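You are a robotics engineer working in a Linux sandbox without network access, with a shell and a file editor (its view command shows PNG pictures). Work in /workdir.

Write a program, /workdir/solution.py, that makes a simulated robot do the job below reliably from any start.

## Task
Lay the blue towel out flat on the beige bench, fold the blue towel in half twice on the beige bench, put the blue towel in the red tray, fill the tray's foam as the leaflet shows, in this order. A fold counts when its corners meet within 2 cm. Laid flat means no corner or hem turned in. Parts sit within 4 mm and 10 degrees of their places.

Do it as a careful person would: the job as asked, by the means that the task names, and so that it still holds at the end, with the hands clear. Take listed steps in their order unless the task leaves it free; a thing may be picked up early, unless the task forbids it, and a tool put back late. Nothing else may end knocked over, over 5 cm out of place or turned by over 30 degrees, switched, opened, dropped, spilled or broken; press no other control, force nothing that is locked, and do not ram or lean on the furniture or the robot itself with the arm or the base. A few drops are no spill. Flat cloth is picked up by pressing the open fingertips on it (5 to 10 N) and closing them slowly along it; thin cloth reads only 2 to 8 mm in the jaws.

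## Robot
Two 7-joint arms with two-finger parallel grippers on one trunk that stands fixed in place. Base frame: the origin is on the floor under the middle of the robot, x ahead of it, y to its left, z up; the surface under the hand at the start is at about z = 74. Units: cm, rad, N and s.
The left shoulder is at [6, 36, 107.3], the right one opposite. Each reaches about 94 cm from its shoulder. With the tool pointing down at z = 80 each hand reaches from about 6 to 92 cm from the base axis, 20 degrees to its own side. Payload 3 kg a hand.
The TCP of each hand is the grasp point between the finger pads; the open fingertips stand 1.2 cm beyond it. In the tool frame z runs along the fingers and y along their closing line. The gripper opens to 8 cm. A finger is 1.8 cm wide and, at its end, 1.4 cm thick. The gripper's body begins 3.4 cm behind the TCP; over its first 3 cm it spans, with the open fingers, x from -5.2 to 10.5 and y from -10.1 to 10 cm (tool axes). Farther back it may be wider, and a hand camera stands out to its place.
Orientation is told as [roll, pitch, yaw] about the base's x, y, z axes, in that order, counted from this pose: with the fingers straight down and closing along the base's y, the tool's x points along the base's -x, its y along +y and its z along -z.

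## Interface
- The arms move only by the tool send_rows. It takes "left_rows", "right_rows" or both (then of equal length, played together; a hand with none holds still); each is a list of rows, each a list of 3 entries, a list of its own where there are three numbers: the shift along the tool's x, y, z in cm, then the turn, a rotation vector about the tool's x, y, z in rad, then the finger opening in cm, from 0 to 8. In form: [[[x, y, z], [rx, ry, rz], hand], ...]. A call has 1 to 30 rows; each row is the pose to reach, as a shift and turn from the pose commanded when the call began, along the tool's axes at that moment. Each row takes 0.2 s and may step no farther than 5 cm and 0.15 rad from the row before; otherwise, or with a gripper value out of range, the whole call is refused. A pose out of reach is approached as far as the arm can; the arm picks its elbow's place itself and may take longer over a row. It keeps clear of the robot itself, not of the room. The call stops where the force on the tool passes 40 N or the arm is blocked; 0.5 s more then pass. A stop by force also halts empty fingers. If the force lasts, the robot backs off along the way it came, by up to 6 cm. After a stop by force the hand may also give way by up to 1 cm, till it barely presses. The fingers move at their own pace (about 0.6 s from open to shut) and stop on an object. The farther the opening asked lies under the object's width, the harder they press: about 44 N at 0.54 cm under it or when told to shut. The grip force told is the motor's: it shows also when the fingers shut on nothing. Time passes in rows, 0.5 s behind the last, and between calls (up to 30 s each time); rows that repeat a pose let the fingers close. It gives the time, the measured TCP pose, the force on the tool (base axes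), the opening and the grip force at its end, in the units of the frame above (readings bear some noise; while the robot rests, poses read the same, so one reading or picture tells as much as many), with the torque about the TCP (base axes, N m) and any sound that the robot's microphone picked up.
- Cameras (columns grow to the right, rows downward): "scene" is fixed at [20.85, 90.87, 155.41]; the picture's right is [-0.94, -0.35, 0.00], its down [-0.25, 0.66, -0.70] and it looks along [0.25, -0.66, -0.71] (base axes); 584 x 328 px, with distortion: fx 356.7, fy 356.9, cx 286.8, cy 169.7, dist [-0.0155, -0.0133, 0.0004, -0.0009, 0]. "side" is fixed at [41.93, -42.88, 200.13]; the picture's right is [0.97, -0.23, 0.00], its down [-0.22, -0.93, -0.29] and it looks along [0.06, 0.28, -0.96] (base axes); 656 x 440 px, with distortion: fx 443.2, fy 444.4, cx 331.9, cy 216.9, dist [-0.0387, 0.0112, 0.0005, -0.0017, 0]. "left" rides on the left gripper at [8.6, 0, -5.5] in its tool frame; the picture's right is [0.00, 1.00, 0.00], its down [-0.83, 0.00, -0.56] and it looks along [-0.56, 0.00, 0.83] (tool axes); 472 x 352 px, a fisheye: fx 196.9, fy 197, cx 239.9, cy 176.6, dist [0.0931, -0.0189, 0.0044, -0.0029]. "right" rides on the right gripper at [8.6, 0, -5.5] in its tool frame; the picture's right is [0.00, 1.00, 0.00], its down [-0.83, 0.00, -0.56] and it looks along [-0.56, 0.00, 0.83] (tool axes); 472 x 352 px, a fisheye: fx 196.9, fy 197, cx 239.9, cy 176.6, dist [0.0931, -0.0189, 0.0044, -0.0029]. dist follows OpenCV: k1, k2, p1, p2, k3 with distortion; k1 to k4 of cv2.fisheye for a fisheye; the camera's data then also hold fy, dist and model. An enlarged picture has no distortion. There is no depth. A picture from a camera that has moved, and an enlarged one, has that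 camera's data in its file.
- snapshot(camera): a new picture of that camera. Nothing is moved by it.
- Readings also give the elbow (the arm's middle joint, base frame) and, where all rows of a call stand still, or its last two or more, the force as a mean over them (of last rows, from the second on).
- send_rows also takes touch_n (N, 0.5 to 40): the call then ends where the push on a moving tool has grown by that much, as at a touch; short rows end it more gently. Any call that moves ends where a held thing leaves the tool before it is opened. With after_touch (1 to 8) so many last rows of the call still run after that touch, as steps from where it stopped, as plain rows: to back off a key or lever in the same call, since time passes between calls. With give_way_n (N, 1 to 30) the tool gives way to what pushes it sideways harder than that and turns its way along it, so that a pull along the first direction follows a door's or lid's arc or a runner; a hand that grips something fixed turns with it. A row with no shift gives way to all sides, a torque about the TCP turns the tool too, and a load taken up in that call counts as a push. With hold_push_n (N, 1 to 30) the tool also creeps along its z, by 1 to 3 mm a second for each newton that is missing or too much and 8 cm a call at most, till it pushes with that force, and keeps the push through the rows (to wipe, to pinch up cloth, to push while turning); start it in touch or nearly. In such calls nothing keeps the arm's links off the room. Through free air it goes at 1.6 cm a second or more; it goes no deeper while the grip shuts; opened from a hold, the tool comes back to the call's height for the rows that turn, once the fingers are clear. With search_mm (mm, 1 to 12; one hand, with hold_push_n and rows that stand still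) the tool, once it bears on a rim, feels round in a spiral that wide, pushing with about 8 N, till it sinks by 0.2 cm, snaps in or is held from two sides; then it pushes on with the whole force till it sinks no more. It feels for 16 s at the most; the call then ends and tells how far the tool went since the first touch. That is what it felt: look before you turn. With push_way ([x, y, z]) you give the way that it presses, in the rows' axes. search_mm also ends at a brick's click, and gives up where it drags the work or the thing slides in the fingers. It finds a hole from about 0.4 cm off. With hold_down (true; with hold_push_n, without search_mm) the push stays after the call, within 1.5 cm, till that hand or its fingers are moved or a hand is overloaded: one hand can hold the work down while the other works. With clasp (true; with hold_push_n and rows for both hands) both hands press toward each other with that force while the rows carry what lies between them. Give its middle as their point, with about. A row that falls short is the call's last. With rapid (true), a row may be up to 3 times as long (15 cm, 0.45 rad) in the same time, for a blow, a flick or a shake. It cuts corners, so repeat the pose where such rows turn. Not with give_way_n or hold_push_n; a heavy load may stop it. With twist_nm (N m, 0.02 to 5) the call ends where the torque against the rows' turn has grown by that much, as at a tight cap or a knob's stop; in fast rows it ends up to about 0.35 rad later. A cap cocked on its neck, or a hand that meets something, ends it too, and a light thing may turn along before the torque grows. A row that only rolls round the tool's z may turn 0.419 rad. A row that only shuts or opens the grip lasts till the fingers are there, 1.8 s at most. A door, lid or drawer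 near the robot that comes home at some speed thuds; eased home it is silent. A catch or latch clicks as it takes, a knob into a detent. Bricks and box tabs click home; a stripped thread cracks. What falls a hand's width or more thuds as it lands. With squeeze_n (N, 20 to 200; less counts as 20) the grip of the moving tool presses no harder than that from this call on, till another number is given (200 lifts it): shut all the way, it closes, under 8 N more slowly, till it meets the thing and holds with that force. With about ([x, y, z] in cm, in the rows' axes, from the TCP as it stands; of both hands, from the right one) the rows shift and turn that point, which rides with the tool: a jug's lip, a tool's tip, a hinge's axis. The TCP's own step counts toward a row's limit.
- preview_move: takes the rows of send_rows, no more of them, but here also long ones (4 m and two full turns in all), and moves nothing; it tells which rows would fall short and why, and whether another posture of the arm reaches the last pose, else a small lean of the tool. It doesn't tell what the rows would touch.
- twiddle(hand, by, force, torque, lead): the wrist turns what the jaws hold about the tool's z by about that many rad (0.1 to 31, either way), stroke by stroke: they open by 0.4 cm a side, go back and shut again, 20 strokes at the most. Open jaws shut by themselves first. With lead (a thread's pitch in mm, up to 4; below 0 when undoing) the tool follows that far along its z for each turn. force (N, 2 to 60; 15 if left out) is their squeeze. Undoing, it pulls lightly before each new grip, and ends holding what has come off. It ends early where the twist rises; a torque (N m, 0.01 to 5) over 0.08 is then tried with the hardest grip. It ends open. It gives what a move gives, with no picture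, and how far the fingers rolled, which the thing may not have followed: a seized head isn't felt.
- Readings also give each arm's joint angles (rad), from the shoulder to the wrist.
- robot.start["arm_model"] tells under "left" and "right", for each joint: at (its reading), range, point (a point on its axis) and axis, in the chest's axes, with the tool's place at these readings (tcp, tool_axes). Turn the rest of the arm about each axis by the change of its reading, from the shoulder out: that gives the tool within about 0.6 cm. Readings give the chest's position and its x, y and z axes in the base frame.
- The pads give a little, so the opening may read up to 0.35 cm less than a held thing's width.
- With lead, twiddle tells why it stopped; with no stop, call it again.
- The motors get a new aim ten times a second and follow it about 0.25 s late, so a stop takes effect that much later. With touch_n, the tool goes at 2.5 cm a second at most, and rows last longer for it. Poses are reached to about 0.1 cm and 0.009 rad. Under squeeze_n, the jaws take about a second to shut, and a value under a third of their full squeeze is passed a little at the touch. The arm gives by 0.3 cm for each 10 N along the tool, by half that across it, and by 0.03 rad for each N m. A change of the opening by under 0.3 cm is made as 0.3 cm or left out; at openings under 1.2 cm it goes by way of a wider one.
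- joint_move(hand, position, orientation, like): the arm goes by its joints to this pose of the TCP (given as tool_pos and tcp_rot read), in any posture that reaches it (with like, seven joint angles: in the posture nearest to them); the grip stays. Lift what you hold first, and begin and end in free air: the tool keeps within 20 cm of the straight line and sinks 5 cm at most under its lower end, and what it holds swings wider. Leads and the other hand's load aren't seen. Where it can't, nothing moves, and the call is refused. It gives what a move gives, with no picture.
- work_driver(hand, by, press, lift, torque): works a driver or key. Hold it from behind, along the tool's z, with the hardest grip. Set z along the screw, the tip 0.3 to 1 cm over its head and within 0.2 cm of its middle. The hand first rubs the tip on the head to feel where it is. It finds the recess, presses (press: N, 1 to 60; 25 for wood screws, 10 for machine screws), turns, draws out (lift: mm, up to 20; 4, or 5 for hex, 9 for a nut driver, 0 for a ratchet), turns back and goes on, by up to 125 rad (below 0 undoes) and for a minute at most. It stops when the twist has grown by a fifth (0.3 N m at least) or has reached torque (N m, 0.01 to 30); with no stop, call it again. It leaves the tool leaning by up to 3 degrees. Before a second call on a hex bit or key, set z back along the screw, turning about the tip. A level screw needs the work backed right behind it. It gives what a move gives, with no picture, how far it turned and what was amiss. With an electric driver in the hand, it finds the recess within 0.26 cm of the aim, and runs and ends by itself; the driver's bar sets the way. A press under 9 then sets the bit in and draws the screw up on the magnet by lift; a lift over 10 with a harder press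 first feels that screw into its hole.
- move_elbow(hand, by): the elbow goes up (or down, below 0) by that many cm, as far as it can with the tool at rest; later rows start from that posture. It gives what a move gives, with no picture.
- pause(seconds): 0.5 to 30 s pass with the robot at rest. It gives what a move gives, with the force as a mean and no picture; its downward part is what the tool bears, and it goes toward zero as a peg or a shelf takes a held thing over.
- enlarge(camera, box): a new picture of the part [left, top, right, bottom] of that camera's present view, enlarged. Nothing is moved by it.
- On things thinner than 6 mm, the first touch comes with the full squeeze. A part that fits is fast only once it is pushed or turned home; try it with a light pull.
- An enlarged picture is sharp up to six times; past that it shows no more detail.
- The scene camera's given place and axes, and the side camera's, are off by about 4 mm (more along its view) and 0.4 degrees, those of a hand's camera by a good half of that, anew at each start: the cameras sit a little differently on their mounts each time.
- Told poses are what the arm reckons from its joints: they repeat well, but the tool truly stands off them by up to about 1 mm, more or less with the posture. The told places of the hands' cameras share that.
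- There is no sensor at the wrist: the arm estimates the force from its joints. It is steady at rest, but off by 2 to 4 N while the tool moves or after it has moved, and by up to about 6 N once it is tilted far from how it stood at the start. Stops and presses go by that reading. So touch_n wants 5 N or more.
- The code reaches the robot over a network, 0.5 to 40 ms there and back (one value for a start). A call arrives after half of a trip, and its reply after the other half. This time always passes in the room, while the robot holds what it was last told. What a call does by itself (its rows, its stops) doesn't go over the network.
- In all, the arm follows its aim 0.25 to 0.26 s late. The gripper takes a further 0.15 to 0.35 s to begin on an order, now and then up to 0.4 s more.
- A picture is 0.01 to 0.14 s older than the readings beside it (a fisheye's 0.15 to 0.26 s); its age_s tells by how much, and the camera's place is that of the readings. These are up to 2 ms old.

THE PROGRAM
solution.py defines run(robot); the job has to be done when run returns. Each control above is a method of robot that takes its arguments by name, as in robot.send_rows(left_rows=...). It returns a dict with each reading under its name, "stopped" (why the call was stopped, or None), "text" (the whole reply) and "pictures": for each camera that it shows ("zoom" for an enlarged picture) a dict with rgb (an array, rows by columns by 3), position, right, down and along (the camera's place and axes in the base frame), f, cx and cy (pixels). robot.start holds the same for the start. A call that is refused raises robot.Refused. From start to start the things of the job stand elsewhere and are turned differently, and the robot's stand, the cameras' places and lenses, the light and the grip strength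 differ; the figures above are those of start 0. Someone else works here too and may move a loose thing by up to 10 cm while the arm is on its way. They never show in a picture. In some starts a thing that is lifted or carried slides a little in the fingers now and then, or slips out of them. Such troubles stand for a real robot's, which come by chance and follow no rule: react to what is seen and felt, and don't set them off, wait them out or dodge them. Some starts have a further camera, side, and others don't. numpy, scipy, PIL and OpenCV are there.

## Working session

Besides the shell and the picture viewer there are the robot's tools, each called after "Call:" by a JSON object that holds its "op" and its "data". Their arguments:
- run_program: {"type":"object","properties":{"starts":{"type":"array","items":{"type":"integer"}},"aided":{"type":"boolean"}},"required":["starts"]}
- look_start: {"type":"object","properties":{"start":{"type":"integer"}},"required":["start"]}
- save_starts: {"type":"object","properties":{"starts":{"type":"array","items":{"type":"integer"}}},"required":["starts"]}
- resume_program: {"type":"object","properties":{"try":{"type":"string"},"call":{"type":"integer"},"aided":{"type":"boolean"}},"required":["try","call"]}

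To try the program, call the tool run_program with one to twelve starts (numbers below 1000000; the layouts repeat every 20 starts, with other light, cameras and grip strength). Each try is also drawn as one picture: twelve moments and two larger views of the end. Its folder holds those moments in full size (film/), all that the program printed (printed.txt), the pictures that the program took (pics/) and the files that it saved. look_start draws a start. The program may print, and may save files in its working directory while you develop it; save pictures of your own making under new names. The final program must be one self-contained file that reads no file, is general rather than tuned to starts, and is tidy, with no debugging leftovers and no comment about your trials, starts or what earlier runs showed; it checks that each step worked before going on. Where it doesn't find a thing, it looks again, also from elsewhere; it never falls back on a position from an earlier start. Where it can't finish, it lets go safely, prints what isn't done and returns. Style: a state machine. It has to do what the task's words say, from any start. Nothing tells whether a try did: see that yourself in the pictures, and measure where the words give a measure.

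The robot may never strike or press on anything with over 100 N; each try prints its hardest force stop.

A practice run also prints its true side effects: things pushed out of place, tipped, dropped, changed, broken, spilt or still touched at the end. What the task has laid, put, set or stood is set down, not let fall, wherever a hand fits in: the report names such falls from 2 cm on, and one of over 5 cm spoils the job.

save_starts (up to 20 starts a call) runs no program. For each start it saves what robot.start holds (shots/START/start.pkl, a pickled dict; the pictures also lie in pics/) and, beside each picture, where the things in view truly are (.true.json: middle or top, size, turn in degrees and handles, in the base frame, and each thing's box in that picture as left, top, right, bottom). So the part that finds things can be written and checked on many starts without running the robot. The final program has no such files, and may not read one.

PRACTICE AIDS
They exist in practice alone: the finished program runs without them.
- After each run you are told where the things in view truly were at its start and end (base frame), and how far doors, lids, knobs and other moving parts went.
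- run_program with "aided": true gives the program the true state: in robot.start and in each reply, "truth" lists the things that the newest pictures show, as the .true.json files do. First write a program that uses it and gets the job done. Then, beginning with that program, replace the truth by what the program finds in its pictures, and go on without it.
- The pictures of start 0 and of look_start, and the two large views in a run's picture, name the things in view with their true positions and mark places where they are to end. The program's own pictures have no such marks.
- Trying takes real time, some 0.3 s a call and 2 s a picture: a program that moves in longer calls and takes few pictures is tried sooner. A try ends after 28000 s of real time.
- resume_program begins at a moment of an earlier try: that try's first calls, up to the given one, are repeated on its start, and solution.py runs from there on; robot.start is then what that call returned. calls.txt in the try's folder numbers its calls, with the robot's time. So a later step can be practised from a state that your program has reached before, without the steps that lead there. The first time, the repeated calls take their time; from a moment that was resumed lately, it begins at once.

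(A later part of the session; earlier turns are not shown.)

View /workdir/tmp/a.png

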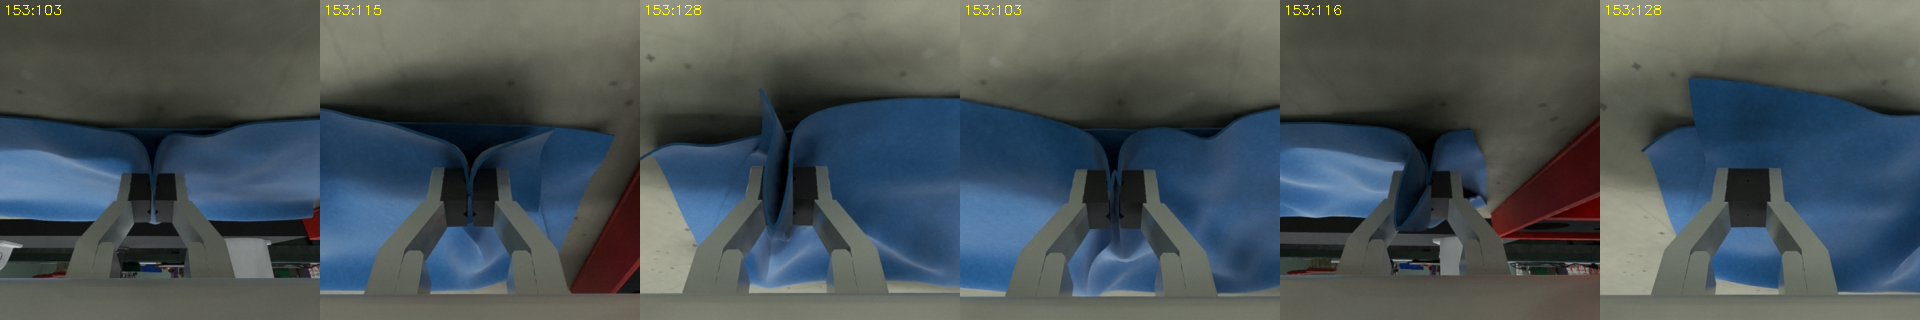

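```bash
cd /workdir && ls && wc -l src/*.py *.py && cat src/0_base.py
```

```text
__pycache__
build.py
core.py
data
dev.py
devrun.py
exp.py
heapshow.py
kin.py
last.py
lg.sh
lib.py
main.py
mont.py
pics
runs
shots
show.py
solution.py
src
start0
t_col.py
t_corner.py
t_foam.py
t_part.py
tmp
   160 src/0_base.py
   161 src/1_see.py
   145 src/2_rig.py
   280 src/3_parts.py
   319 src/4_towel.py
    35 src/5_job.py
     6 build.py
   254 core.py
    49 dev.py
    31 devrun.py
   126 exp.py
    19 heapshow.py
    19 kin.py
    11 last.py
   139 lib.py
  1110 main.py
    16 mont.py
    13 show.py
    16 solution.py
    23 t_col.py
    32 t_corner.py
    38 t_foam.py
    35 t_part.py
  3037 total
"""Spreads and folds the blue towel, stows it in the red tray and fills the tray's foam."""
from collections import Counter
from dataclasses import dataclass
from itertools import product
from typing import Callable

import cv2
import numpy as np
from scipy.ndimage import gaussian_filter1d, map_coordinates
from scipy.optimize import least_squares
from scipy.spatial.transform import Rotation

HANDS = ("left", "right")
SIGN = {"left": 1.0, "right": -1.0}
SHOULDER = {"left": np.array([6.0, 36.0, 107.3]), "right": np.array([6.0, -36.0, 107.3])}
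DOWN = np.diag([-1.0, 1.0, -1.0])
BENCH_Z, POCKET_Z, FOAM_Z = 74.0, 74.5, 76.26
TOWEL_SIDE = 33.3


class Setback(Exception):
    """A step did not come off; the state machine decides how to go on."""


def need(condition, complaint):
    if not condition:
        raise Setback(complaint)


# ---------------------------------------------------------------- geometry

def vec(*values):
    return np.array(values, float)


AHEAD, LEFT = vec(1, 0), vec(0, 1)


def norm(v):
    return np.linalg.norm(v, axis=-1)


def unit(v):
    return np.asarray(v, float) / (norm(v)[..., None] + 1e-12)


def perp(v):
    return vec(-v[1], v[0])


def heading(v):
    return float(np.arctan2(v[1], v[0]))


def towards(angle):
    return vec(np.cos(angle), np.sin(angle))


def wrap(angle, period=2 * np.pi):
    return (angle + period / 2) % period - period / 2


def bearing(hand, xy):
    return heading(np.asarray(xy)[:2] - SHOULDER[hand][:2])


def grid(*ranges):
    return np.stack(np.meshgrid(*ranges, indexing="ij"), -1)


def posed(points, pose):
    """Points of a thing that stands at pose [x, y, z, yaw]."""
    c, s = towards(pose[3])
    return np.asarray(points) @ np.array([[c, s, 0], [-s, c, 0], [0, 0, 1]]) + pose[:3]


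def box_distance(offsets, half):
    """Signed distance from a box about the origin."""
    out = np.abs(offsets) - half
    return norm(np.maximum(out, 0)) + np.minimum(out.max(-1), 0)


def frame(yaw, lean=(0.0, 0.0)):
    """Tool axes: fingers down, turned by yaw, then leant by a level rotation vector."""
    turn = Rotation.from_rotvec([lean[0], lean[1], 0]) * Rotation.from_rotvec([0, 0, yaw])
    return turn.as_matrix() @ DOWN


def leaning(side, angle):
    """The lean that takes the gripper's body toward a side."""
    return perp(unit(side)) * angle


def way(xy=None, z=None, yaw=None, lean=None, grip=None):
    """A waypoint [x, y, z, yaw, lean x, lean y, opening]; what is left out stays as it is."""
    blank = (np.nan, np.nan)
    parts = (*(blank if xy is None else xy[:2]), z, yaw, *(blank if lean is None else lean), grip)
    return np.array([np.nan if v is None else v for v in parts], float)


def filled(waypoint, before):
    return np.where(np.isnan(waypoint), before, waypoint)


def turned(*profile):
    """Points on a body of revolution, from (height, radius) pairs."""
    return np.array([[*(r * towards(a)), z] for z, r in profile for a in np.arange(32) * np.pi / 16])


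def boxed(*profile):
    """Points round a block, from (height, half length, half width)."""
    steps = np.linspace(-1, 1, 5 + int(1.5 * profile[0][1]))
    rim = [(i, j) for i in steps for j in steps if 1 in (abs(i), abs(j))]
    return np.array([[i * a, j * b, z] for z, a, b in profile for i, j in rim])


COMPASS = np.array([towards(a) for a in np.arange(24) * np.pi / 12]).T


# ---------------------------------------------------------------- the things of the job

@dataclass(eq=False)
class Part:
    name: str
    colour: Callable        # which tints belong to its coloured portion
    marker: np.ndarray      # points on that portion
    body: np.ndarray        # points on all of it
    waist: float            # the height up to which its sides are straight
    pocket: tuple           # its place in the tray: x, y, yaw
    hole: tuple             # the pocket's radius, or its half length and half width
    period: float = 0.0     # the turn after which it looks the same; 0 if it is round

    def width(self, twist=0.0):
        return 2 * (self.body[:, :2] @ perp(towards(twist))).max()

    @property
    def height(self):
        return self.body[:, 2].max()


OIL = Part("oil bottle", lambda u, v, w: (u > 0.6) & (v > -0.15), turned((5.95, 0.74), (7.07, 0.74), (8.6, 0.1)),
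           turned((0, 1.58), (2.5, 1.58), (5, 1.58), (7.1, 0.74), (8, 0.3), (8.6, 0.1)), 5.0, (-13.5, -7.5, 0), (1.67,))
TIN = Part("grease tin", lambda u, v, w: (u < -0.62) & (v < 0.05), turned((2.8, 2.4), (3.6, 2.4)),
           turned((0, 2.35), (2.5, 2.4), (3.6, 2.4)), 3.6, (-13.0, 7.0, 0), (2.45,))
BITS = Part("bit case", lambda u, v, w: (u > 0.3) & (v < -0.25), boxed((2.42, 2.6, 1.0), (4.05, 2.6, 1.0), (4.2, 2.45, 0.85)),
            boxed((0, 2.65, 1.08), (2.5, 2.65, 1.08), (4.2, 2.65, 1.08)), 4.1, (-7.5, 0.53, np.pi / 2), (2.76, 1.19), np.pi)
LOCK = Part("threadlock bottle", lambda u, v, w: (u < -0.3) & (v > 0.42), turned((3.95, 1.15), (4.03, 1.15)),
            turned((0, 1.15), (2, 1.15), (4, 1.15), (5.8, 0.7), (7.1, 0.15)), 4.0, (-14.0, -0.37, 0), (1.22,))
COUPLING = Part("air coupling", lambda u, v, w: w < 0.72, turned((4.2, 0.6)),
                turned((0, 0.8), (2.5, 1.03), (4.2, 1.03)), 4.1, (-7.5, -7.5, 0), (0.93,))
PLUGS = Part("earplug case", lambda u, v, w: (u > 0) & (u < 0.5) & (v > 0.3), boxed((2.82, 1.19, 1.19), (3.85, 1.19, 1.19), (4, 1.04, 1.04)),
             boxed((0, 1.28, 1.28), (2.5, 1.28, 1.28), (4, 1.28, 1.28)), 3.9, (-7.2, 8.0, 0), (1.39, 1.39), np.pi / 2)
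LEAFLET_ORDER = (OIL, TIN, BITS, LOCK, COUPLING, PLUGS)
TRAY = boxed((0, 17.5, 11.5), (3, 17.5, 11.5))
COMPARTMENT = vec(6.5, 0, 0.4)
LEAFLET = np.array([[10.2 * up, along, 28.7 * up] for up in np.linspace(0, 1, 20) for along in np.linspace(0, 42, 22)])


def pocket_of(part, tray):
    return vec(*posed([*part.pocket[:2], POCKET_Z - BENCH_Z], tray), tray[3] + part.pocket[2])
```

```bash
cd /workdir && cat src/4_towel.py
```

```text
# ---------------------------------------------------------------- the towel's outline

def evened(rim):
    """A rim smoothed, anticlockwise, in steps of 0.2 cm."""
    if cv2.contourArea(rim.astype(np.float32), True) < 0:
        rim = rim[::-1]
    rim = gaussian_filter1d(rim, 1.5, axis=0, mode="wrap")
    rim = np.vstack([rim, rim[:1]])
    run = np.r_[0, np.cumsum(norm(np.diff(rim, axis=0)))]
    return np.stack([np.interp(np.arange(0, run[-1], 0.2), run, rim[:, k]) for k in (0, 1)], 1)


def area(rim):
    return cv2.contourArea(rim.astype(np.float32))


def bends(rim, span):
    a, b = rim - np.roll(rim, span, 0), np.roll(rim, -span, 0) - rim
    return np.arctan2(a[:, 0] * b[:, 1] - a[:, 1] * b[:, 0], (a * b).sum(1))


def tips(rim):
    sharp = bends(rim, 5)
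    return [i for i in range(len(rim)) if sharp[i] > 0.5 and sharp[i] == sharp.take(range(i - 6, i + 7), mode="wrap").max()]


def hems(rim):
    """Stretches of the rim that may be a whole hem, best first: (score, first index, last index)."""
    sharp, wide = bends(rim, 5), bends(rim, 12)
    found = []
    for i, j in product(tips(rim), repeat=2):
        count = (j - i) % len(rim)
        if 110 < count < 190:
            between = sharp.take(range(i + 8, i + count - 7), mode="wrap")
            rough = (np.maximum(-between - 0.2, 0) + np.maximum(between - 0.6, 0)).sum()
            score = sum(min(wide[k], 1.5) + 0.5 * min(sharp[k], 1.3) for k in (i, j))
            found.append((score - 0.2 * abs(count * 0.2 - 32) - 0.2 * rough, i, j))
    return sorted(found, reverse=True)


def chord(rim, point, direction):
    """Where a line through a point leaves the rim, backward and forward, as distances along it."""
    along = (rim[np.abs((rim - point) @ perp(direction)) < 0.4] - point) @ direction
    need(len(along) > 1 and np.ptp(along) > 2, "the towel is not where its outline suggests")
    middle = (along.min() + along.max()) / 2
    return along[along < middle].mean(), along[along > middle].mean()


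class Rectangle:
    """The rectangle along the sides of a rim; u points roughly ahead and v to the left."""

    def __init__(self, rim):
        self.rim = rim
        self.centre, _, angle = cv2.minAreaRect(rim.astype(np.float32))
        self.u = towards(wrap(np.radians(angle), np.pi / 2))
        for _ in range(2):
            sides = []
            for d in (self.u, perp(self.u), -self.u, -perp(self.u)):
                out, along = (rim - self.centre) @ d, (rim - self.centre) @ perp(d)
                side = (out > 0.3 * out.max()) & (np.abs(along) < 0.33 * np.ptp(along))
                sides.append(np.polyfit(along[side], out[side], 1) if side.sum() > 5 else (0, out.max()))
            slope, out = np.transpose(sides)
            self.centre = self.centre + self.u * (out[0] - out[2]) / 2 + perp(self.u) * (out[1] - out[3]) / 2
            self.u = towards(heading(self.u) - np.median(slope))
        self.v, self.size = perp(self.u), out[:2] + out[2:]

    def corner_gap(self):
        """How far the rim is from the rectangle's corners, at most."""
        corners = self.centre + grid([-0.5, 0.5], [-0.5, 0.5]).reshape(-1, 2) * self.size @ np.array([self.u, self.v])
        return norm(self.rim[:, None] - corners).min(0).max()


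def folds_shown(rim):
    """0, 1 or 2 if the rim is that of the towel lying flat or neatly folded so many times, else None."""
    box = Rectangle(rim)
    short, long = sorted(box.size)
    whole = area(rim) > 0.96 * short * long
    if whole and short > 32.0 and box.corner_gap() < 1.1:
        return 0
    if whole and 15.5 < short < 17.6 and 32.0 < long < 34.6 and box.corner_gap() < 2.0:
        return 1
    if area(rim) > 0.92 * short * long and short > 15 and long < 18.2:
        return 2


# ---------------------------------------------------------------- handling the towel

ELBOW_OUT = (-0.7, 1.1, 1.4, 2.1, -1.1, 1.4, -0.3)
ELBOW_UP = (0.0, 0.1, 0.0, 2.1, 0.0, 0.9, 0.0)
ABREAST = {"left": -np.pi / 2, "right": np.pi / 2}
PRESS_Z = BENCH_Z + 1.1
SPLAY = 0.25
V = dict(slide=2.0, inset=0.95) #DEV
OVER = -3


def pair(centre, z, span, splay=0.0, back=0.0, turn=0.0):
    """Waypoints for both hands abreast, leaning apart and back toward the robot; turn swings the pair round."""
    out = {h: towards(turn + SIGN[h] * np.pi / 2) for h in HANDS}
    return {h: way(centre + out[h] * span / 2, z, ABREAST[h] + turn, leaning(out[h], splay) + leaning(-AHEAD, back)) for h in HANDS}


class Towel:
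    """The two-handed work on the towel."""

    def __init__(self, rig, bench):
        self.rig, self.bench = rig, bench
        self.centre = self.lane = None

    def ready(self, like):
        """Puts the arms, well above the bench, in a posture."""
        for hand in HANDS:
            self.rig.move(**{hand: way(z=max(92, self.rig.aim[hand][2]), grip=8)})
            goal = way((self.bench.edge + 17, self.bench.home[1] + 25 + SIGN[hand] * 22), 104, ABREAST[hand] * (like is ELBOW_OUT))
            self.rig.posture(hand, goal, like)

    def stand_back(self):
        """Takes both hands up off the towel, and the left one aside."""
        rig, paths = self.rig, {}
        for hand, pose in rig.aim.items():
            y = SIGN[hand] * max(SIGN[hand] * pose[1], SIGN[hand] * self.centre[1] + 14)
            up = way((np.clip(pose[0], 44, self.bench.edge + 20), y), max(94, pose[2]), pose[3], (0, 0), pose[6])
            paths[hand] = [way(z=max(pose[2], min(pose[2] + 4, 83))), in_reach(hand, up, 27)]
        paths["left"].append(way((max(46, self.bench.edge + 10), self.lane + 38), 108, -0.9, (0, 0), 8))
        rig.move(**paths)

    def view(self, half=21, height=116):
        """The towel's rim as seen from above."""
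        rig, bench = self.rig, self.bench
        self.stand_back()
        for _ in range(3):
            rig.move(hold=1, right=rig.overhead("right", (min(self.centre[0] - 2, bench.edge + 22), self.centre[1]), height))
            view = rig.look("right", self.centre, half, BENCH_Z + 0.2)
            rims = view.patches(is_towel(*view.tint(bench.paper["right"])), 30)
            if rims:
                middle = (rims[0].min(0) + rims[0].max(0)) / 2
                whole = np.abs(rims[0] - self.centre).max() < half + 0.5
                self.centre = middle
                if whole:
                    self.last = view #DEV
                    return evened(rims[0])
            half, height = half + 6, min(height + 8, 126)
        raise Setback("the towel is not in sight")

    def sweep(self, *pairs, **arguments):
        """Moves both hands, with the towel, through pairs of waypoints."""
        self.rig.move(**{h: [in_reach(h, filled(p[h], self.rig.aim[h]), 27) for p in pairs] for h in HANDS}, **arguments)

    # ----- taking hold

    def stances(self, hand, xy, yaw, opening):
        """Ways to set open fingertips on a point, square to a yaw and clear of the things around: (cost, waypoint)."""
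        obstacles, found = self.bench.obstacles(), []
        for quarter, lean in product((-1, 0, 1, 2), (0, -0.25, 0.25, 0.5)):
            turn = ABREAST[hand] + wrap(yaw + quarter * np.pi / 2 - ABREAST[hand])
            pose = way(xy, PRESS_Z + 0.7 * abs(lean), turn, leaning(towards(turn), lean), opening)
            if room(pose, obstacles) > 0.5 and 25 < norm(stretch_of(hand, pose)) < 71.3:
                found.append((abs(turn - ABREAST[hand]) + 2 * abs(lean) + lean + 0.8 * abs(quarter), pose))
        return found

    def approach(self, grasps):
        """Paths that bring the hands from well above to just over their grasps."""
        paths = {}
        for hand, grasp in grasps.items():
            high = 103 if hand == "left" and grasp[0] > self.bench.leaflet[0] - 12 else 90
            paths[hand] = [in_reach(hand, filled(way(z=min(z, self.rig.aim[hand][2])), grasp), 27) for z in (high, 84)]
            paths[hand].append(filled(way(z=PRESS_Z + 2 + 0.7 * norm(grasp[4:6])), grasp))
        return paths

    def press(self, grasps, depth=0.0):
        """Brings the fingertips down on the towel."""
        rig = self.rig
        heights = {h: PRESS_Z - depth + 0.7 * norm(g[4:6]) for h, g in grasps.items()}
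        rig.move(**{h: way(z=z + 0.9) for h, z in heights.items()})
        rig.attempt(step=0.25, hold=1, **{h: way(z=z) for h, z in heights.items()})
        print('  press', [(round(rig.pos[h][2], 2), round(rig.force[h][2])) for h in grasps], end='') #DEV

    def pinch(self, grasps):
        """Gathers a ridge of cloth between the fingers and lifts it a little."""
        self.rig.move(**self.approach(grasps))
        self.press(grasps)
        self.rig.fingers({"squeeze_n": 200}, **{h: [*np.linspace(g[6], 1.4, 5)[1:], 0, 0, 0] for h, g in grasps.items()})
        self.lift(list(grasps))

    def lift(self, hands):
        rig = self.rig
        if max(rig.width[h] for h in hands) > 0.9:
            rig.fingers(**{h: 0 for h in hands})
        rig.attempt(step=1.0, **{h: way(z=BENCH_Z + 4.5) for h in hands})
        print(' lifted', [rig.width[h] for h in hands]) #DEV
        need(min(rig.width[h] for h in hands) > 0.12, "a hand missed the towel")

    def tauten(self, poses, spans):
        """Draws the hands apart, through the waypoints that poses gives for each span, till the towel pulls; gives the span before."""
        rig, pulls = self.rig, []
        for span in spans:
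            self.sweep(poses(span), hold=1)
            pulls.append(rig.force["right"][1] - rig.force["left"][1])
            if pulls[-1] - pulls[0] > 5:
                break
        print('  span %.1f' % span, np.round(pulls).astype(int)) #DEV
        return spans[len(pulls) - 2]

    # ----- laying it flat

    def hem_grasps(self, rim):
        """Grasps at the ends of the best hem that both hands can get at, and the turns that bring the hem across."""
        for _, *ends in hems(rim)[:4]:
            options, turns = [], {}
            for hand, (k, sense) in zip(HANDS, sorted(zip(ends, (1, -1)), key=lambda end: -rim[end[0], 1])):
                along = unit(rim[(k + sense * 22) % len(rim)] - rim[(k + sense * 3) % len(rim)])
                turns[hand] = wrap(heading(along) - ABREAST[hand])
                options.append(self.stances(hand, rim[k] + 1.8 * along + 1.5 * sense * perp(along), ABREAST[hand] + turns[hand], 4.0))
            for left, right in sorted(product(*options), key=lambda both: both[0][0] + both[1][0])[:12]:
                grasps = {"left": left[1], "right": right[1]}
                if self.rig.feasible(**self.approach(grasps)):
                    print('  hem %.1f' % _, [np.round(g[:6] - [self.bench.edge, self.lane, 74, 0, 0, 0], 1) for g in grasps.values()]) #DEV
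                    return grasps, turns
        raise Setback("no hem of the towel can be got at")

    def spread(self, rim):
        """Lifts the towel by the ends of a hem and lays it toward the robot, till that hem hangs over the bench's edge."""
        grasps, turns = self.hem_grasps(rim)
        self.pinch(grasps)
        yaws = {h: np.clip(g[3] - turns[h], *sorted((0, ABREAST[h]))) for h, g in grasps.items()}

        def held(x, z, span, back=0.0):
            return {h: filled(way(yaw=yaws[h]), p) for h, p in pair(vec(self.bench.edge + x, self.lane), z, span, back=back).items()}

        self.sweep({h: way(z=86) for h in HANDS}, held(22, 109, 19))
        span = self.tauten(lambda s: held(22, 109, s), (20, 22.5, 24.5, 26, 27, 28, 29, 30))
        self.sweep(held(36, 107, span, 0.45), hold=3)
        self.sweep(held(35, 103, span, 0.45), held(28, 99, span, 0.2), held(8, 81, span), held(OVER, 78.5, span), step=2.5, hold=1)
        self.rig.fingers(left=[2, 4, 5, 5], right=[2, 4, 5, 5])
        self.centre = vec(self.bench.edge + 14, self.lane)

    def draw_out(self, rim):
        """Draws the towel away from the robot under two fingertips on its far hem, which pulls it straight."""
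        box, obstacles, grasps, goals = Rectangle(rim), self.bench.obstacles(), {}, {}
        for hand in HANDS:
            for aside in SIGN[hand] * np.arange(14.5, 3, -1):
                goals[hand] = in_reach(hand, way((self.bench.edge + TOWEL_SIDE + 1.2, self.lane + aside), PRESS_Z, 0, (0, 0), 0.5))
                if room(goals[hand], obstacles) > 1:
                    break
            point = box.centre + box.v * aside
            grasps[hand] = filled(way(point + box.u * (chord(rim, point, box.u)[1] - 1.6)), goals[hand])
        self.rig.move(**self.approach(grasps))
        self.press(grasps, -0.1)
        self.rig.attempt(step=0.8, hold=1, **{h: way(goal) for h, goal in goals.items()})
        print(' drawn', [self.rig.force[h] for h in HANDS], aside) #DEV
        self.centre = vec(self.bench.edge + 19, self.lane)

    # ----- folding

    def lay_doubled(self, start, span, thickness, splay=0.0, back=0.0):
        """Lays the towel, which hangs doubled from the hands, down toward the robot and lets its crease go."""
        rig = self.rig
        path = ((0, 91.2, back), (1, 88.2, back), (5, 85.7, back), (13.7, 78.5, 0), (17.2, 76.5 + thickness / 2, 0))
        self.sweep(*(pair(start - AHEAD * run, z, span, splay, lean) for run, z, lean in path), step=2)
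        rig.attempt(step=0.3, **{h: way(z=PRESS_Z + 0.5 + thickness) for h in HANDS})
        rig.attempt(hold=1, **{h: [way(rig.aim[h][:2] - AHEAD * 2 * k, PRESS_Z + 0.6 + thickness, grip=4 * k)
                                   for k in np.linspace(0.2, 1, 5)] for h in HANDS})
        self.centre = start - AHEAD * 9.5

    def fold_once(self, rim):
        """Lifts the flat towel by the ends of its midline and lays it down doubled."""
        box, start = Rectangle(rim), vec(np.clip(59, self.bench.edge + 26, self.bench.leaflet[0] - 1.5), self.lane)
        right, left = chord(rim, box.centre, box.v)
        middle, span, turn = box.centre + box.v * (left + right) / 2, left - right - 2.8, heading(box.u)
        self.pinch({h: filled(p, way(grip=4.4)) for h, p in pair(middle, PRESS_Z, span, turn=turn).items()})
        self.sweep(pair(middle, 86, span - 1, turn=turn), pair(start, 93, span - 1.2, back=0.45), step=2.5)
        self.lay_doubled(start, self.tauten(lambda s: pair(start, 93, s, back=0.45), span + vec(-0.8, -0.2, 0.4, 1.0)), 0.0, back=0.45)

    def fold_twice(self, rim, lane):
        """Lifts the doubled towel by the middles of its crease and its open side, swings it round and lays it down."""
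        rig, box, start = self.rig, Rectangle(rim), vec(max(58, self.bench.edge + 26), lane)
        crease, hem = (box.centre + box.u * d for d in chord(rim, box.centre, box.u))
        turn = heading(box.v)
        far = way(hem - box.u * 2.2, None, ABREAST["right"] + turn, leaning(box.u, 0.33), 4.6)
        rig.move(**self.approach({"right": far}))
        self.press({"right": far})
        rig.attempt(step=0.4, hold=1, right=way(hem - box.u * (2.2 + V['slide']), rig.pos["right"][2] - 0.1))
        rig.move(hold=1, right=[way(z=77), way(hem - box.u * 2.5, 79)])
        view = rig.look("right", hem, 3, BENCH_Z + 0.15, 0.04)
        line = hem + np.outer(np.arange(-2, 2, 0.05), box.u)
        blue = view.sample(is_towel(*view.tint(self.bench.paper["right"])) * 1.0, np.c_[line, np.full(len(line), view.z)])
        print(' hem', line[0] + box.u * 0.05 * blue.sum() - hem) #DEV
        hem = line[0] + box.u * 0.05 * blue.sum()
        grasps = {"left": way(crease + box.u * 1.1, None, ABREAST["left"] + turn, leaning(-box.u, 0.15), 4.6),
                  "right": filled(way(hem - box.u * V['inset']), far)}
        self.pinch(grasps)
        rig.shoot('right', hem, 4, 78) #DEV
        middle, span = (grasps["left"][:2] + grasps["right"][:2]) / 2, norm(grasps["left"][:2] - grasps["right"][:2]) - 0.3
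        swing = np.linspace(0, 1, 5)
        self.sweep(pair(middle, 86, span, SPLAY, turn=turn), step=2.5)
        self.sweep(*(pair(middle + (start - middle) * k, 93, span, SPLAY, turn=turn * (1 - k)) for k in swing), hold=2)
        self.lay_doubled(start, span + 0.3, 0.5, SPLAY)

    # ----- stowing

    def stow(self, rim):
        """Scoops up both ends of the last crease and lays the folded towel in the tray's compartment."""
        rig, box = self.rig, Rectangle(rim)
        turn, span, opening = heading(box.u), box.size[1] - 3.2, 5.0
        crease = box.centre - box.u * box.size[0] / 2
        grasps = {h: filled(p, way(grip=opening)) for h, p in
                  pair(crease + box.u * (opening / 2 - 0.4), PRESS_Z, span, SPLAY, 0.05, turn).items()}
        rig.move(**self.approach(grasps))
        self.press(grasps, -0.1)
        rig.attempt(options={"squeeze_n": 200}, **{h: [way(g[:2] + box.u * (opening - max(gap, 0.8)) / 2, rig.pos[h][2] - 0.08, grip=gap)
                                                       for gap in (*np.linspace(opening, 1.4, 5)[1:], 0, 0, 0)] for h, g in grasps.items()})
        self.lift(HANDS)
        self.sweep(pair(crease + box.u * 10, 88, span, SPLAY, turn=turn), pair(crease + box.u * 14, 94, span, SPLAY, turn=turn), step=2.5)
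        goal, turn = posed(COMPARTMENT, self.bench.tray)[:2], self.bench.tray[3]
        self.sweep(pair(goal + towards(turn) * 6, 94, span, SPLAY, turn=turn), hold=3)
        path = ((6, 89), (5, 86.5), (2, 84), (-3.5, 79), (-4.5, 76.8))
        self.sweep(*(pair(goal + towards(turn) * ahead, z, span, SPLAY, turn=turn) for ahead, z in path), step=1.5)
        rig.attempt(hold=1, **{h: [way(rig.aim[h][:2] - towards(turn) * 0.3 * gap, grip=gap) for gap in (1.5, 2.2, 3, 3.6)] for h in HANDS})
        self.centre = goal
```

```bash
cd /workdir && cat src/1_see.py src/2_rig.py
```

```text
# ---------------------------------------------------------------- seeing

def project(cam, points):
    """Pixels of base-frame points in a picture."""
    d = np.asarray(points, float) - cam["position"]
    x, y, z = d @ cam["right"], d @ cam["down"], d @ cam["along"]
    if cam.get("model") == "fisheye":
        r = np.hypot(x, y) + 1e-9
        t = np.arctan2(r, z)
        scale = t * np.polyval([*cam["dist"][3::-1], 1], t * t) / r
    else:
        scale = 1 / np.maximum(z, 1e-3)
    return np.stack([cam["f"] * x * scale + cam["cx"], cam.get("fy", cam["f"]) * y * scale + cam["cy"]], -1)


class TopView:
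    """A picture redrawn as a map of a level plane: columns run along x, rows along y."""

    def __init__(self, cam, centre, half, z=BENCH_Z, res=0.1):
        half = np.broadcast_to(half, 2)
        self.eye, self.origin, self.z, self.res = vec(*cam["position"]), vec(*centre[:2]) - half, z, res
        self.xy = np.stack(np.meshgrid(*(o + np.arange(0, 2 * h, res) for o, h in zip(self.origin, half))), -1)
        uv = project(cam, np.dstack([self.xy, np.full(self.xy.shape[:2], z)])).astype(np.float32)
        self.seen = ((uv > 0) & (uv < np.array(cam["rgb"].shape[1::-1]) - 1)).all(-1)
        smooth = cv2.GaussianBlur(cam["rgb"].astype(np.float32), (0, 0), 0.8)
        self.rgb = cv2.remap(smooth, uv[..., 0], uv[..., 1], cv2.INTER_LINEAR)

    def place(self, pixels):
        return self.origin + np.asarray(pixels, float) * self.res

    def cast(self, points):
        """Where points in space show on the map."""
        d = np.asarray(points, float) - self.eye
        return self.eye[:2] + d[..., :2] * (self.z - self.eye[2]) / np.minimum(d[..., 2:], -1.0)

    def sample(self, image, points):
        pixels = (self.cast(points) - self.origin) / self.res
        return map_coordinates(image, [pixels[..., 1], pixels[..., 0]], order=1, mode="nearest")

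    def silhouette(self, points, margin=0.0):
        pixels = np.clip((self.cast(points) - self.origin) / self.res, -9999, 9999).astype(np.int32)
        mask, hull = np.zeros(self.seen.shape, np.uint8), cv2.convexHull(pixels)
        cv2.fillConvexPoly(mask, hull, 1)
        cv2.polylines(mask, [hull], True, 1, 1 + int(2 * margin / self.res))
        return mask > 0

    def tint(self, paper):
        """Redness and blueness beside the bench's own colour, and brightness beside the pixel's surroundings."""
        c = self.rgb / paper + 0.08
        around = cv2.morphologyEx(c.max(-1), cv2.MORPH_CLOSE, np.ones((int(1.7 / self.res) | 1,) * 2))
        return np.log(c[..., 0] / c[..., 1]), np.log(c[..., 2] / c[..., 1]), c.max(-1) / around

    def patches(self, mask, least, speck=0.0, gap=0.0):
        """The rims of a mask's patches of at least that area, largest first."""
        mask = (mask & self.seen).astype(np.uint8)
        for operation, size in ((cv2.MORPH_OPEN, speck), (cv2.MORPH_CLOSE, gap)):
            kernel = cv2.getStructuringElement(cv2.MORPH_ELLIPSE, (int(size / self.res) | 1,) * 2)
            mask = cv2.morphologyEx(mask, operation, kernel)
        rims = sorted(cv2.findContours(mask, cv2.RETR_LIST, cv2.CHAIN_APPROX_NONE)[0], key=cv2.contourArea)
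        return [self.place(rim[:, 0]) for rim in rims[::-1] if cv2.contourArea(rim) * self.res ** 2 > least]

    def match(self, rim, shape, z, yaws):
        """The pose at height z in which a shape best fills a rim, and the mean misfit."""
        reach = (rim @ COMPASS).max(0) + self.res / 2
        level = z + shape[:, 2].mean()
        scale = (self.eye[2] - level) / (self.eye[2] - self.z)
        guess = self.eye[:2] + (rim.mean(0) - self.eye[:2]) * scale

        def misfit(p):
            return ((self.cast(posed(shape, vec(p[0], p[1], z, p[2]))) @ COMPASS).max(0) - reach) * scale

        yaw = min(yaws, key=lambda a: misfit([*guess, a]).std())
        fit = least_squares(lambda p: np.r_[misfit(p), 0.02 * (p[2] - yaw)], [*guess, yaw],
                            loss="soft_l1", f_scale=0.05, max_nfev=30)
        return vec(fit.x[0], fit.x[1], z, fit.x[2]), np.abs(fit.fun).mean()


def bench_colour(view):
    palest = view.rgb.min(-1)
    low, high = np.percentile(palest[view.seen], [60, 80])
    return np.median(view.rgb[view.seen & (palest >= low) & (palest <= high)], 0)


def is_towel(u, v, w):
    return (u < -0.25) & (v > 0.22)


def is_tray(u, v, w):
    return (u > 0.45) & (v > -0.3)


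def is_brass(u, v, w):
    return (u > -0.05) & (u < 0.3) & (v < -0.11) & (w > 0.7)


def rises(view, shade, lines, across):
    """How much a shade rises across each of the lines."""
    rise = view.sample(shade, lines + across) - view.sample(shade, lines - across)
    return 0.7 * np.median(rise, -1) + 0.3 * rise.mean(-1)


def find_bench(view, paper, tray):
    """The bench's front edge, its left end and the pose of the leaflet's lower right corner."""
    shade = np.clip((view.rgb / paper).max(-1), 0.57, 1.0)
    xs, ys = tray[0] - 16 - np.arange(0, 15, 0.1), tray[1] + np.arange(60, 105, 0.1)
    lines = grid(xs, tray[1] + np.arange(45, 75), [BENCH_Z])[:, :, 0]
    edge = xs[rises(view, shade, lines, vec(0.4, 0, 0)).argmax()]
    lines = grid(edge + np.arange(2, 22), ys, [BENCH_Z])[:, :, 0].swapaxes(0, 1)
    end = ys[rises(view, shade, lines, vec(0, -0.4, 0)).argmax()]
    v = view.tint(paper)[1]
    shade = np.clip(v, 0, 0.07) * (v < 0.2)
    feet = grid(edge + np.arange(20, 44, 0.2), [end - 25], [BENCH_Z], np.arange(-0.25, 0.25, 0.01)).reshape(-1, 4)
    line = np.outer(np.arange(-15, 10, 0.5), [0, 1, 0])
    foot = feet[rises(view, shade, np.array([posed(line, f) for f in feet]), vec(0.35, 0, 0)).argmax()]
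    margin = posed(grid([0.6], np.arange(0, -36, -0.2), [0])[0, :, 0], foot)
    corner = margin[np.cumsum(view.sample(shade, margin) - 0.035).argmax()]
    return edge, end, vec(corner[0] - 0.6, corner[1], BENCH_Z, foot[3])


def find_parts(view, paper, hidden, floors):
    """Poses of the upright parts that a view shows; floors gives the height to look for each at."""
    tint, found, hidden = view.tint(paper), {}, hidden.copy()
    for part in sorted(floors, key=lambda p: (p is COUPLING, p is not OIL)):
        yaws = np.arange(0, part.period, 0.26) if part.period else [0.0]
        rims = view.patches(part.colour(*tint) & ~hidden, 0.6, speck=0.25, gap=0.1 if part is COUPLING else 0.4)
        fits = [view.match(rim, part.marker, floors[part], yaws) for rim in rims if np.ptp(rim, axis=0).max() < 12]
        if part is COUPLING:
            fits = [fit for fit in fits if is_brass(*(view.sample(c, posed(turned((4.2, 0.85)), fit[0])) for c in tint)).mean() > 0.6]
        pose, misfit = min(fits, key=lambda fit: fit[1], default=(None, np.inf))
        if misfit < 0.1 + 0.004 * (view.eye[2] - BENCH_Z):
            found[part] = pose
            hidden |= view.silhouette(posed(part.body, pose), 0.3)
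        globals().get('DBG', lambda *a: 0)(part, pose, misfit)
    return found


def pocket_distance(part, xy, tray):
    """Signed distance of level points from a pocket's wall."""
    pocket = pocket_of(part, tray)
    along = towards(pocket[3])
    offsets = (xy - pocket[:2]) @ np.array([along, perp(along)]).T
    return box_distance(offsets, part.hole) if part.period else norm(offsets) - part.hole[0]


def pocket_rays(view, tray, parts):
    """For each empty pocket in view, the sight lines that graze what shows of its yellow floor."""
    yellow = view.rgb[..., :2].min(-1) - view.rgb[..., 2]
    rays = {}
    for part in parts:
        near = (pocket_distance(part, view.xy, tray) < 0.8) & view.seen
        floor = yellow[near & (yellow > 12)]
        if floor.size * view.res ** 2 > 0.4:
            for rim in view.patches(near & (yellow > 0.45 * np.median(floor)), 0.3)[:1]:
                rays[part] = np.c_[rim, np.full(len(rim), view.z)][::2] - view.eye
    return rays


def pocket_misfit(eye, rays, tray):
    """How far such sight lines miss their pocket's rim or the foot of its wall."""
    return np.concatenate([np.maximum(*(pocket_distance(part, (eye + r * (z - eye[2]) / r[:, 2:])[:, :2], tray)
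                                        for z in (FOAM_Z, POCKET_Z))) for part, r in rays.items()])
# ---------------------------------------------------------------- the arms

class Rig:
    """The two arms, moved through waypoints in the base frame."""

    def __init__(self, robot):
        self.robot = robot
        self.pos, self.axes, self.aim, self.width, self.force, self.joints = {}, {}, {}, {}, {}, {}
        self.mount, self.text = {}, ""
        self.read(robot.start)
        for h in HANDS:
            self.aim[h] = self.measured(h, min(8.0, self.width[h]))
            cam, back = dict(robot.start["pictures"][h]), self.axes[h].T
            cam["position"] = back @ (cam["position"] - self.pos[h])
            cam.update({k: back @ cam[k] for k in ("right", "down", "along")})
            self.mount[h] = cam
        self.trim = {h: np.zeros(6) for h in HANDS}

    def read(self, reply):
        self.text = reply.get("text", "")
        for h in HANDS:
            self.pos[h] = vec(*reply[h + "_tool_pos"])
            self.axes[h] = Rotation.from_euler("xyz", reply[h + "_tcp_rot"]).as_matrix() @ DOWN
            self.width[h] = reply[h + "_gripper_width"]
            self.force[h] = vec(*reply.get(h + "_mean force", reply[h + "_ft_force"]))
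            self.joints[h] = vec(*reply[h + "_joint angles"])

    def measured(self, hand, grip, about=None):
        """Where a hand is, as a waypoint; of the yaws that fit, the one nearest to about or to the wrist's turn."""
        along = self.axes[hand][:, 2]
        lean = unit(vec(along[1], -along[0])) * np.arccos(np.clip(-along[2], -1, 1))
        yaw = heading((frame(0, lean) @ DOWN).T @ self.axes[hand] @ DOWN[:, 0])
        if about is None:
            about = bearing(hand, self.pos[hand]) + SIGN[hand] * self.joints[hand][6]
        return vec(*self.pos[hand], about + wrap(yaw - about), *lean, grip)

    def rows(self, paths, step, turn):
        """Poses in small steps through each hand's waypoints, the hands keeping time."""
        paths = {h: list(np.atleast_2d(w)) for h, w in paths.items()}
        rows = {h: [self.aim[h]] for h in paths}
        for i in range(max(map(len, paths.values()))):
            goals = {h: filled(w[min(i, len(w) - 1)], rows[h][-1]) for h, w in paths.items()}
            count = max(max(norm(d[:3]) / step, np.hypot(d[3], norm(d[4:6])) / turn + 0.05)
                        for d in (goals[h] - rows[h][-1] for h in paths))
            for h in paths:
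                line = np.linspace(rows[h][-1], goals[h], int(np.ceil(count)) + 1)[1:]
                line[:, 6] = goals[h][6]
                rows[h].extend(line)
        return {h: poses[1:] for h, poses in rows.items()}

    def feasible(self, **paths):
        """Whether the arms could run through waypoints without falling short."""
        rows = {h + "_rows": self.relative(h, poses) for h, poses in self.rows(paths, 10, 0.5).items()}
        return "fall short" not in self.robot.preview_move(**rows)["text"]

    def attempt(self, step=4.5, turn=0.145, hold=0, options=None, **paths):
        """Runs the hands through their waypoints, together; tells whether they got to the last."""
        rows = {h: poses + poses[-1:] * hold for h, poses in self.rows(paths, step, turn).items()}
        return all(self.send({h: rows[h][first:first + 30] for h in paths}, options or {})
                   for first in range(0, len(next(iter(rows.values()))), 30))

    def move(self, **arguments):
        need(self.attempt(**arguments), "a move was cut short")

    def send(self, poses, options):
        reply = self.robot.send_rows(**{h + "_rows": self.relative(h, p) for h, p in poses.items()}, **options)
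        self.read(reply)
        cut = reply["stopped"] or "approached as far" in reply["text"]
        for h, p in poses.items():
            self.aim[h] = self.measured(h, p[-1][6]) if cut or "hold_push_n" in options else p[-1]
        return not cut

    def relative(self, hand, poses):
        aim = self.aim[hand]
        back = frame(aim[3], aim[4:6]).T
        return [[(back @ (p[:3] - aim[:3])).tolist(),
                 Rotation.from_matrix(back @ frame(p[3], p[4:6])).as_rotvec().tolist(), float(p[6])] for p in poses]

    def fingers(self, options=None, **openings):
        """Rows that only work the grippers."""
        return self.attempt(options=options, **{h: [way(grip=g) for g in np.atleast_1d(gs)] for h, gs in openings.items()})

    def posture(self, hand, goal, like):
        """Takes a hand to an upright waypoint with its joints near the given ones."""
        self.read(self.robot.joint_move(hand=hand, position=goal[:3].tolist(), orientation=[0, 0, float(goal[3])], like=list(like)))
        self.aim[hand] = self.measured(hand, self.aim[hand][6], goal[3])

    def trimmed(self, hand, cam, trim):
        """A hand's picture with its camera's place corrected by a shift and a turn in the tool's axes."""
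        axes = self.axes[hand]
        turn = Rotation.from_rotvec(axes @ trim[3:]).as_matrix()
        return dict(cam, position=cam["position"] + axes @ trim[:3], **{k: turn @ cam[k] for k in ("right", "down", "along")})

    def shoot(self, hand, centre, half, z=BENCH_Z):
        """An enlarged picture of a patch of a level plane, from a hand's camera."""
        hx, hy = np.broadcast_to(half, 2)
        patch = grid(centre[0] + vec(-hx, 0, hx), centre[1] + vec(-hy, 0, hy), [z]).reshape(-1, 3)
        uv = project(self.mount[hand], (patch - self.pos[hand]) @ self.axes[hand])
        size = np.array(self.mount[hand]["rgb"].shape[1::-1])
        low = np.clip(uv.min(0), 0, size - 20)
        high = np.clip(uv.max(0), low + 20, size)
        cam = self.robot.enlarge(camera=hand, box=[int(v) for v in (*low, *high)])["pictures"]["zoom"]
        return self.trimmed(hand, cam, self.trim[hand])

    def look(self, hand, centre, half, z=BENCH_Z, res=0.1):
        return TopView(self.shoot(hand, centre, half, z), centre, np.add(half, 2), z, res)

    def overhead(self, hand, xy, height, pitch=0.3):
        """The waypoint that puts a hand's camera over xy, or as near to that as it reaches."""
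        p = vec(xy[0], xy[1], height) - frame(0, (0, pitch)) @ self.mount[hand]["position"]
        pose = way(p, p[2], 0, (0, pitch), 8)
        while norm(stretch_of(hand, pose)) > 70:
            pose[:2] += unit(SHOULDER[hand][:2] - pose[:2])
            pose[5] = max(pose[5] - 0.03, 0)
        return pose


def room(pose, obstacles):
    """The least distance between the gripper, at a waypoint, and some points."""
    q, gap = (obstacles - pose[:3]) @ frame(pose[3], pose[4:6]), pose[6] / 2
    boxes = (((2.65, 0, -13.4), (7.85, 10.1, 10)), ((0, 0, -2.1), (1.1, gap + 2.6, 1.3)), ((0, 0, 0.2), (0.9, gap + 1.5, 1.0)))
    return min(box_distance(q - middle, half).min() for middle, half in boxes)


def stretch_of(hand, pose):
    """From an arm's shoulder to its wrist, at a waypoint."""
    along, back = frame(pose[3], pose[4:6])[:, 2], SHOULDER[hand] - pose[:3]
    return 8.8 * unit(back - along * (back @ along)) - 21.1 * along - back


def in_reach(hand, pose, least=24):
    """A waypoint, leant as much as it takes for the arm to be neither at full stretch nor folded up."""
    pose = pose.copy()
    for _ in range(20):
        span = norm(stretch_of(hand, pose))
        if least < span < 71.3:
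            break
        pose[4:6] += leaning(SHOULDER[hand][:2] - pose[:2], 0.04 if span > 50 else -0.04)
    return pose


def strain(hand, pose):
    """A penalty for a waypoint near the limits of an arm with its elbow up."""
    turn, span = SIGN[hand] * (pose[3] - bearing(hand, pose)), norm(stretch_of(hand, pose)[:2])
    return 0.05 * abs(turn) + 20 * max(0, turn - 1.9, -3.4 - turn) + 0.3 * max(0, 24 - span) + max(0, span - 69.5)
```

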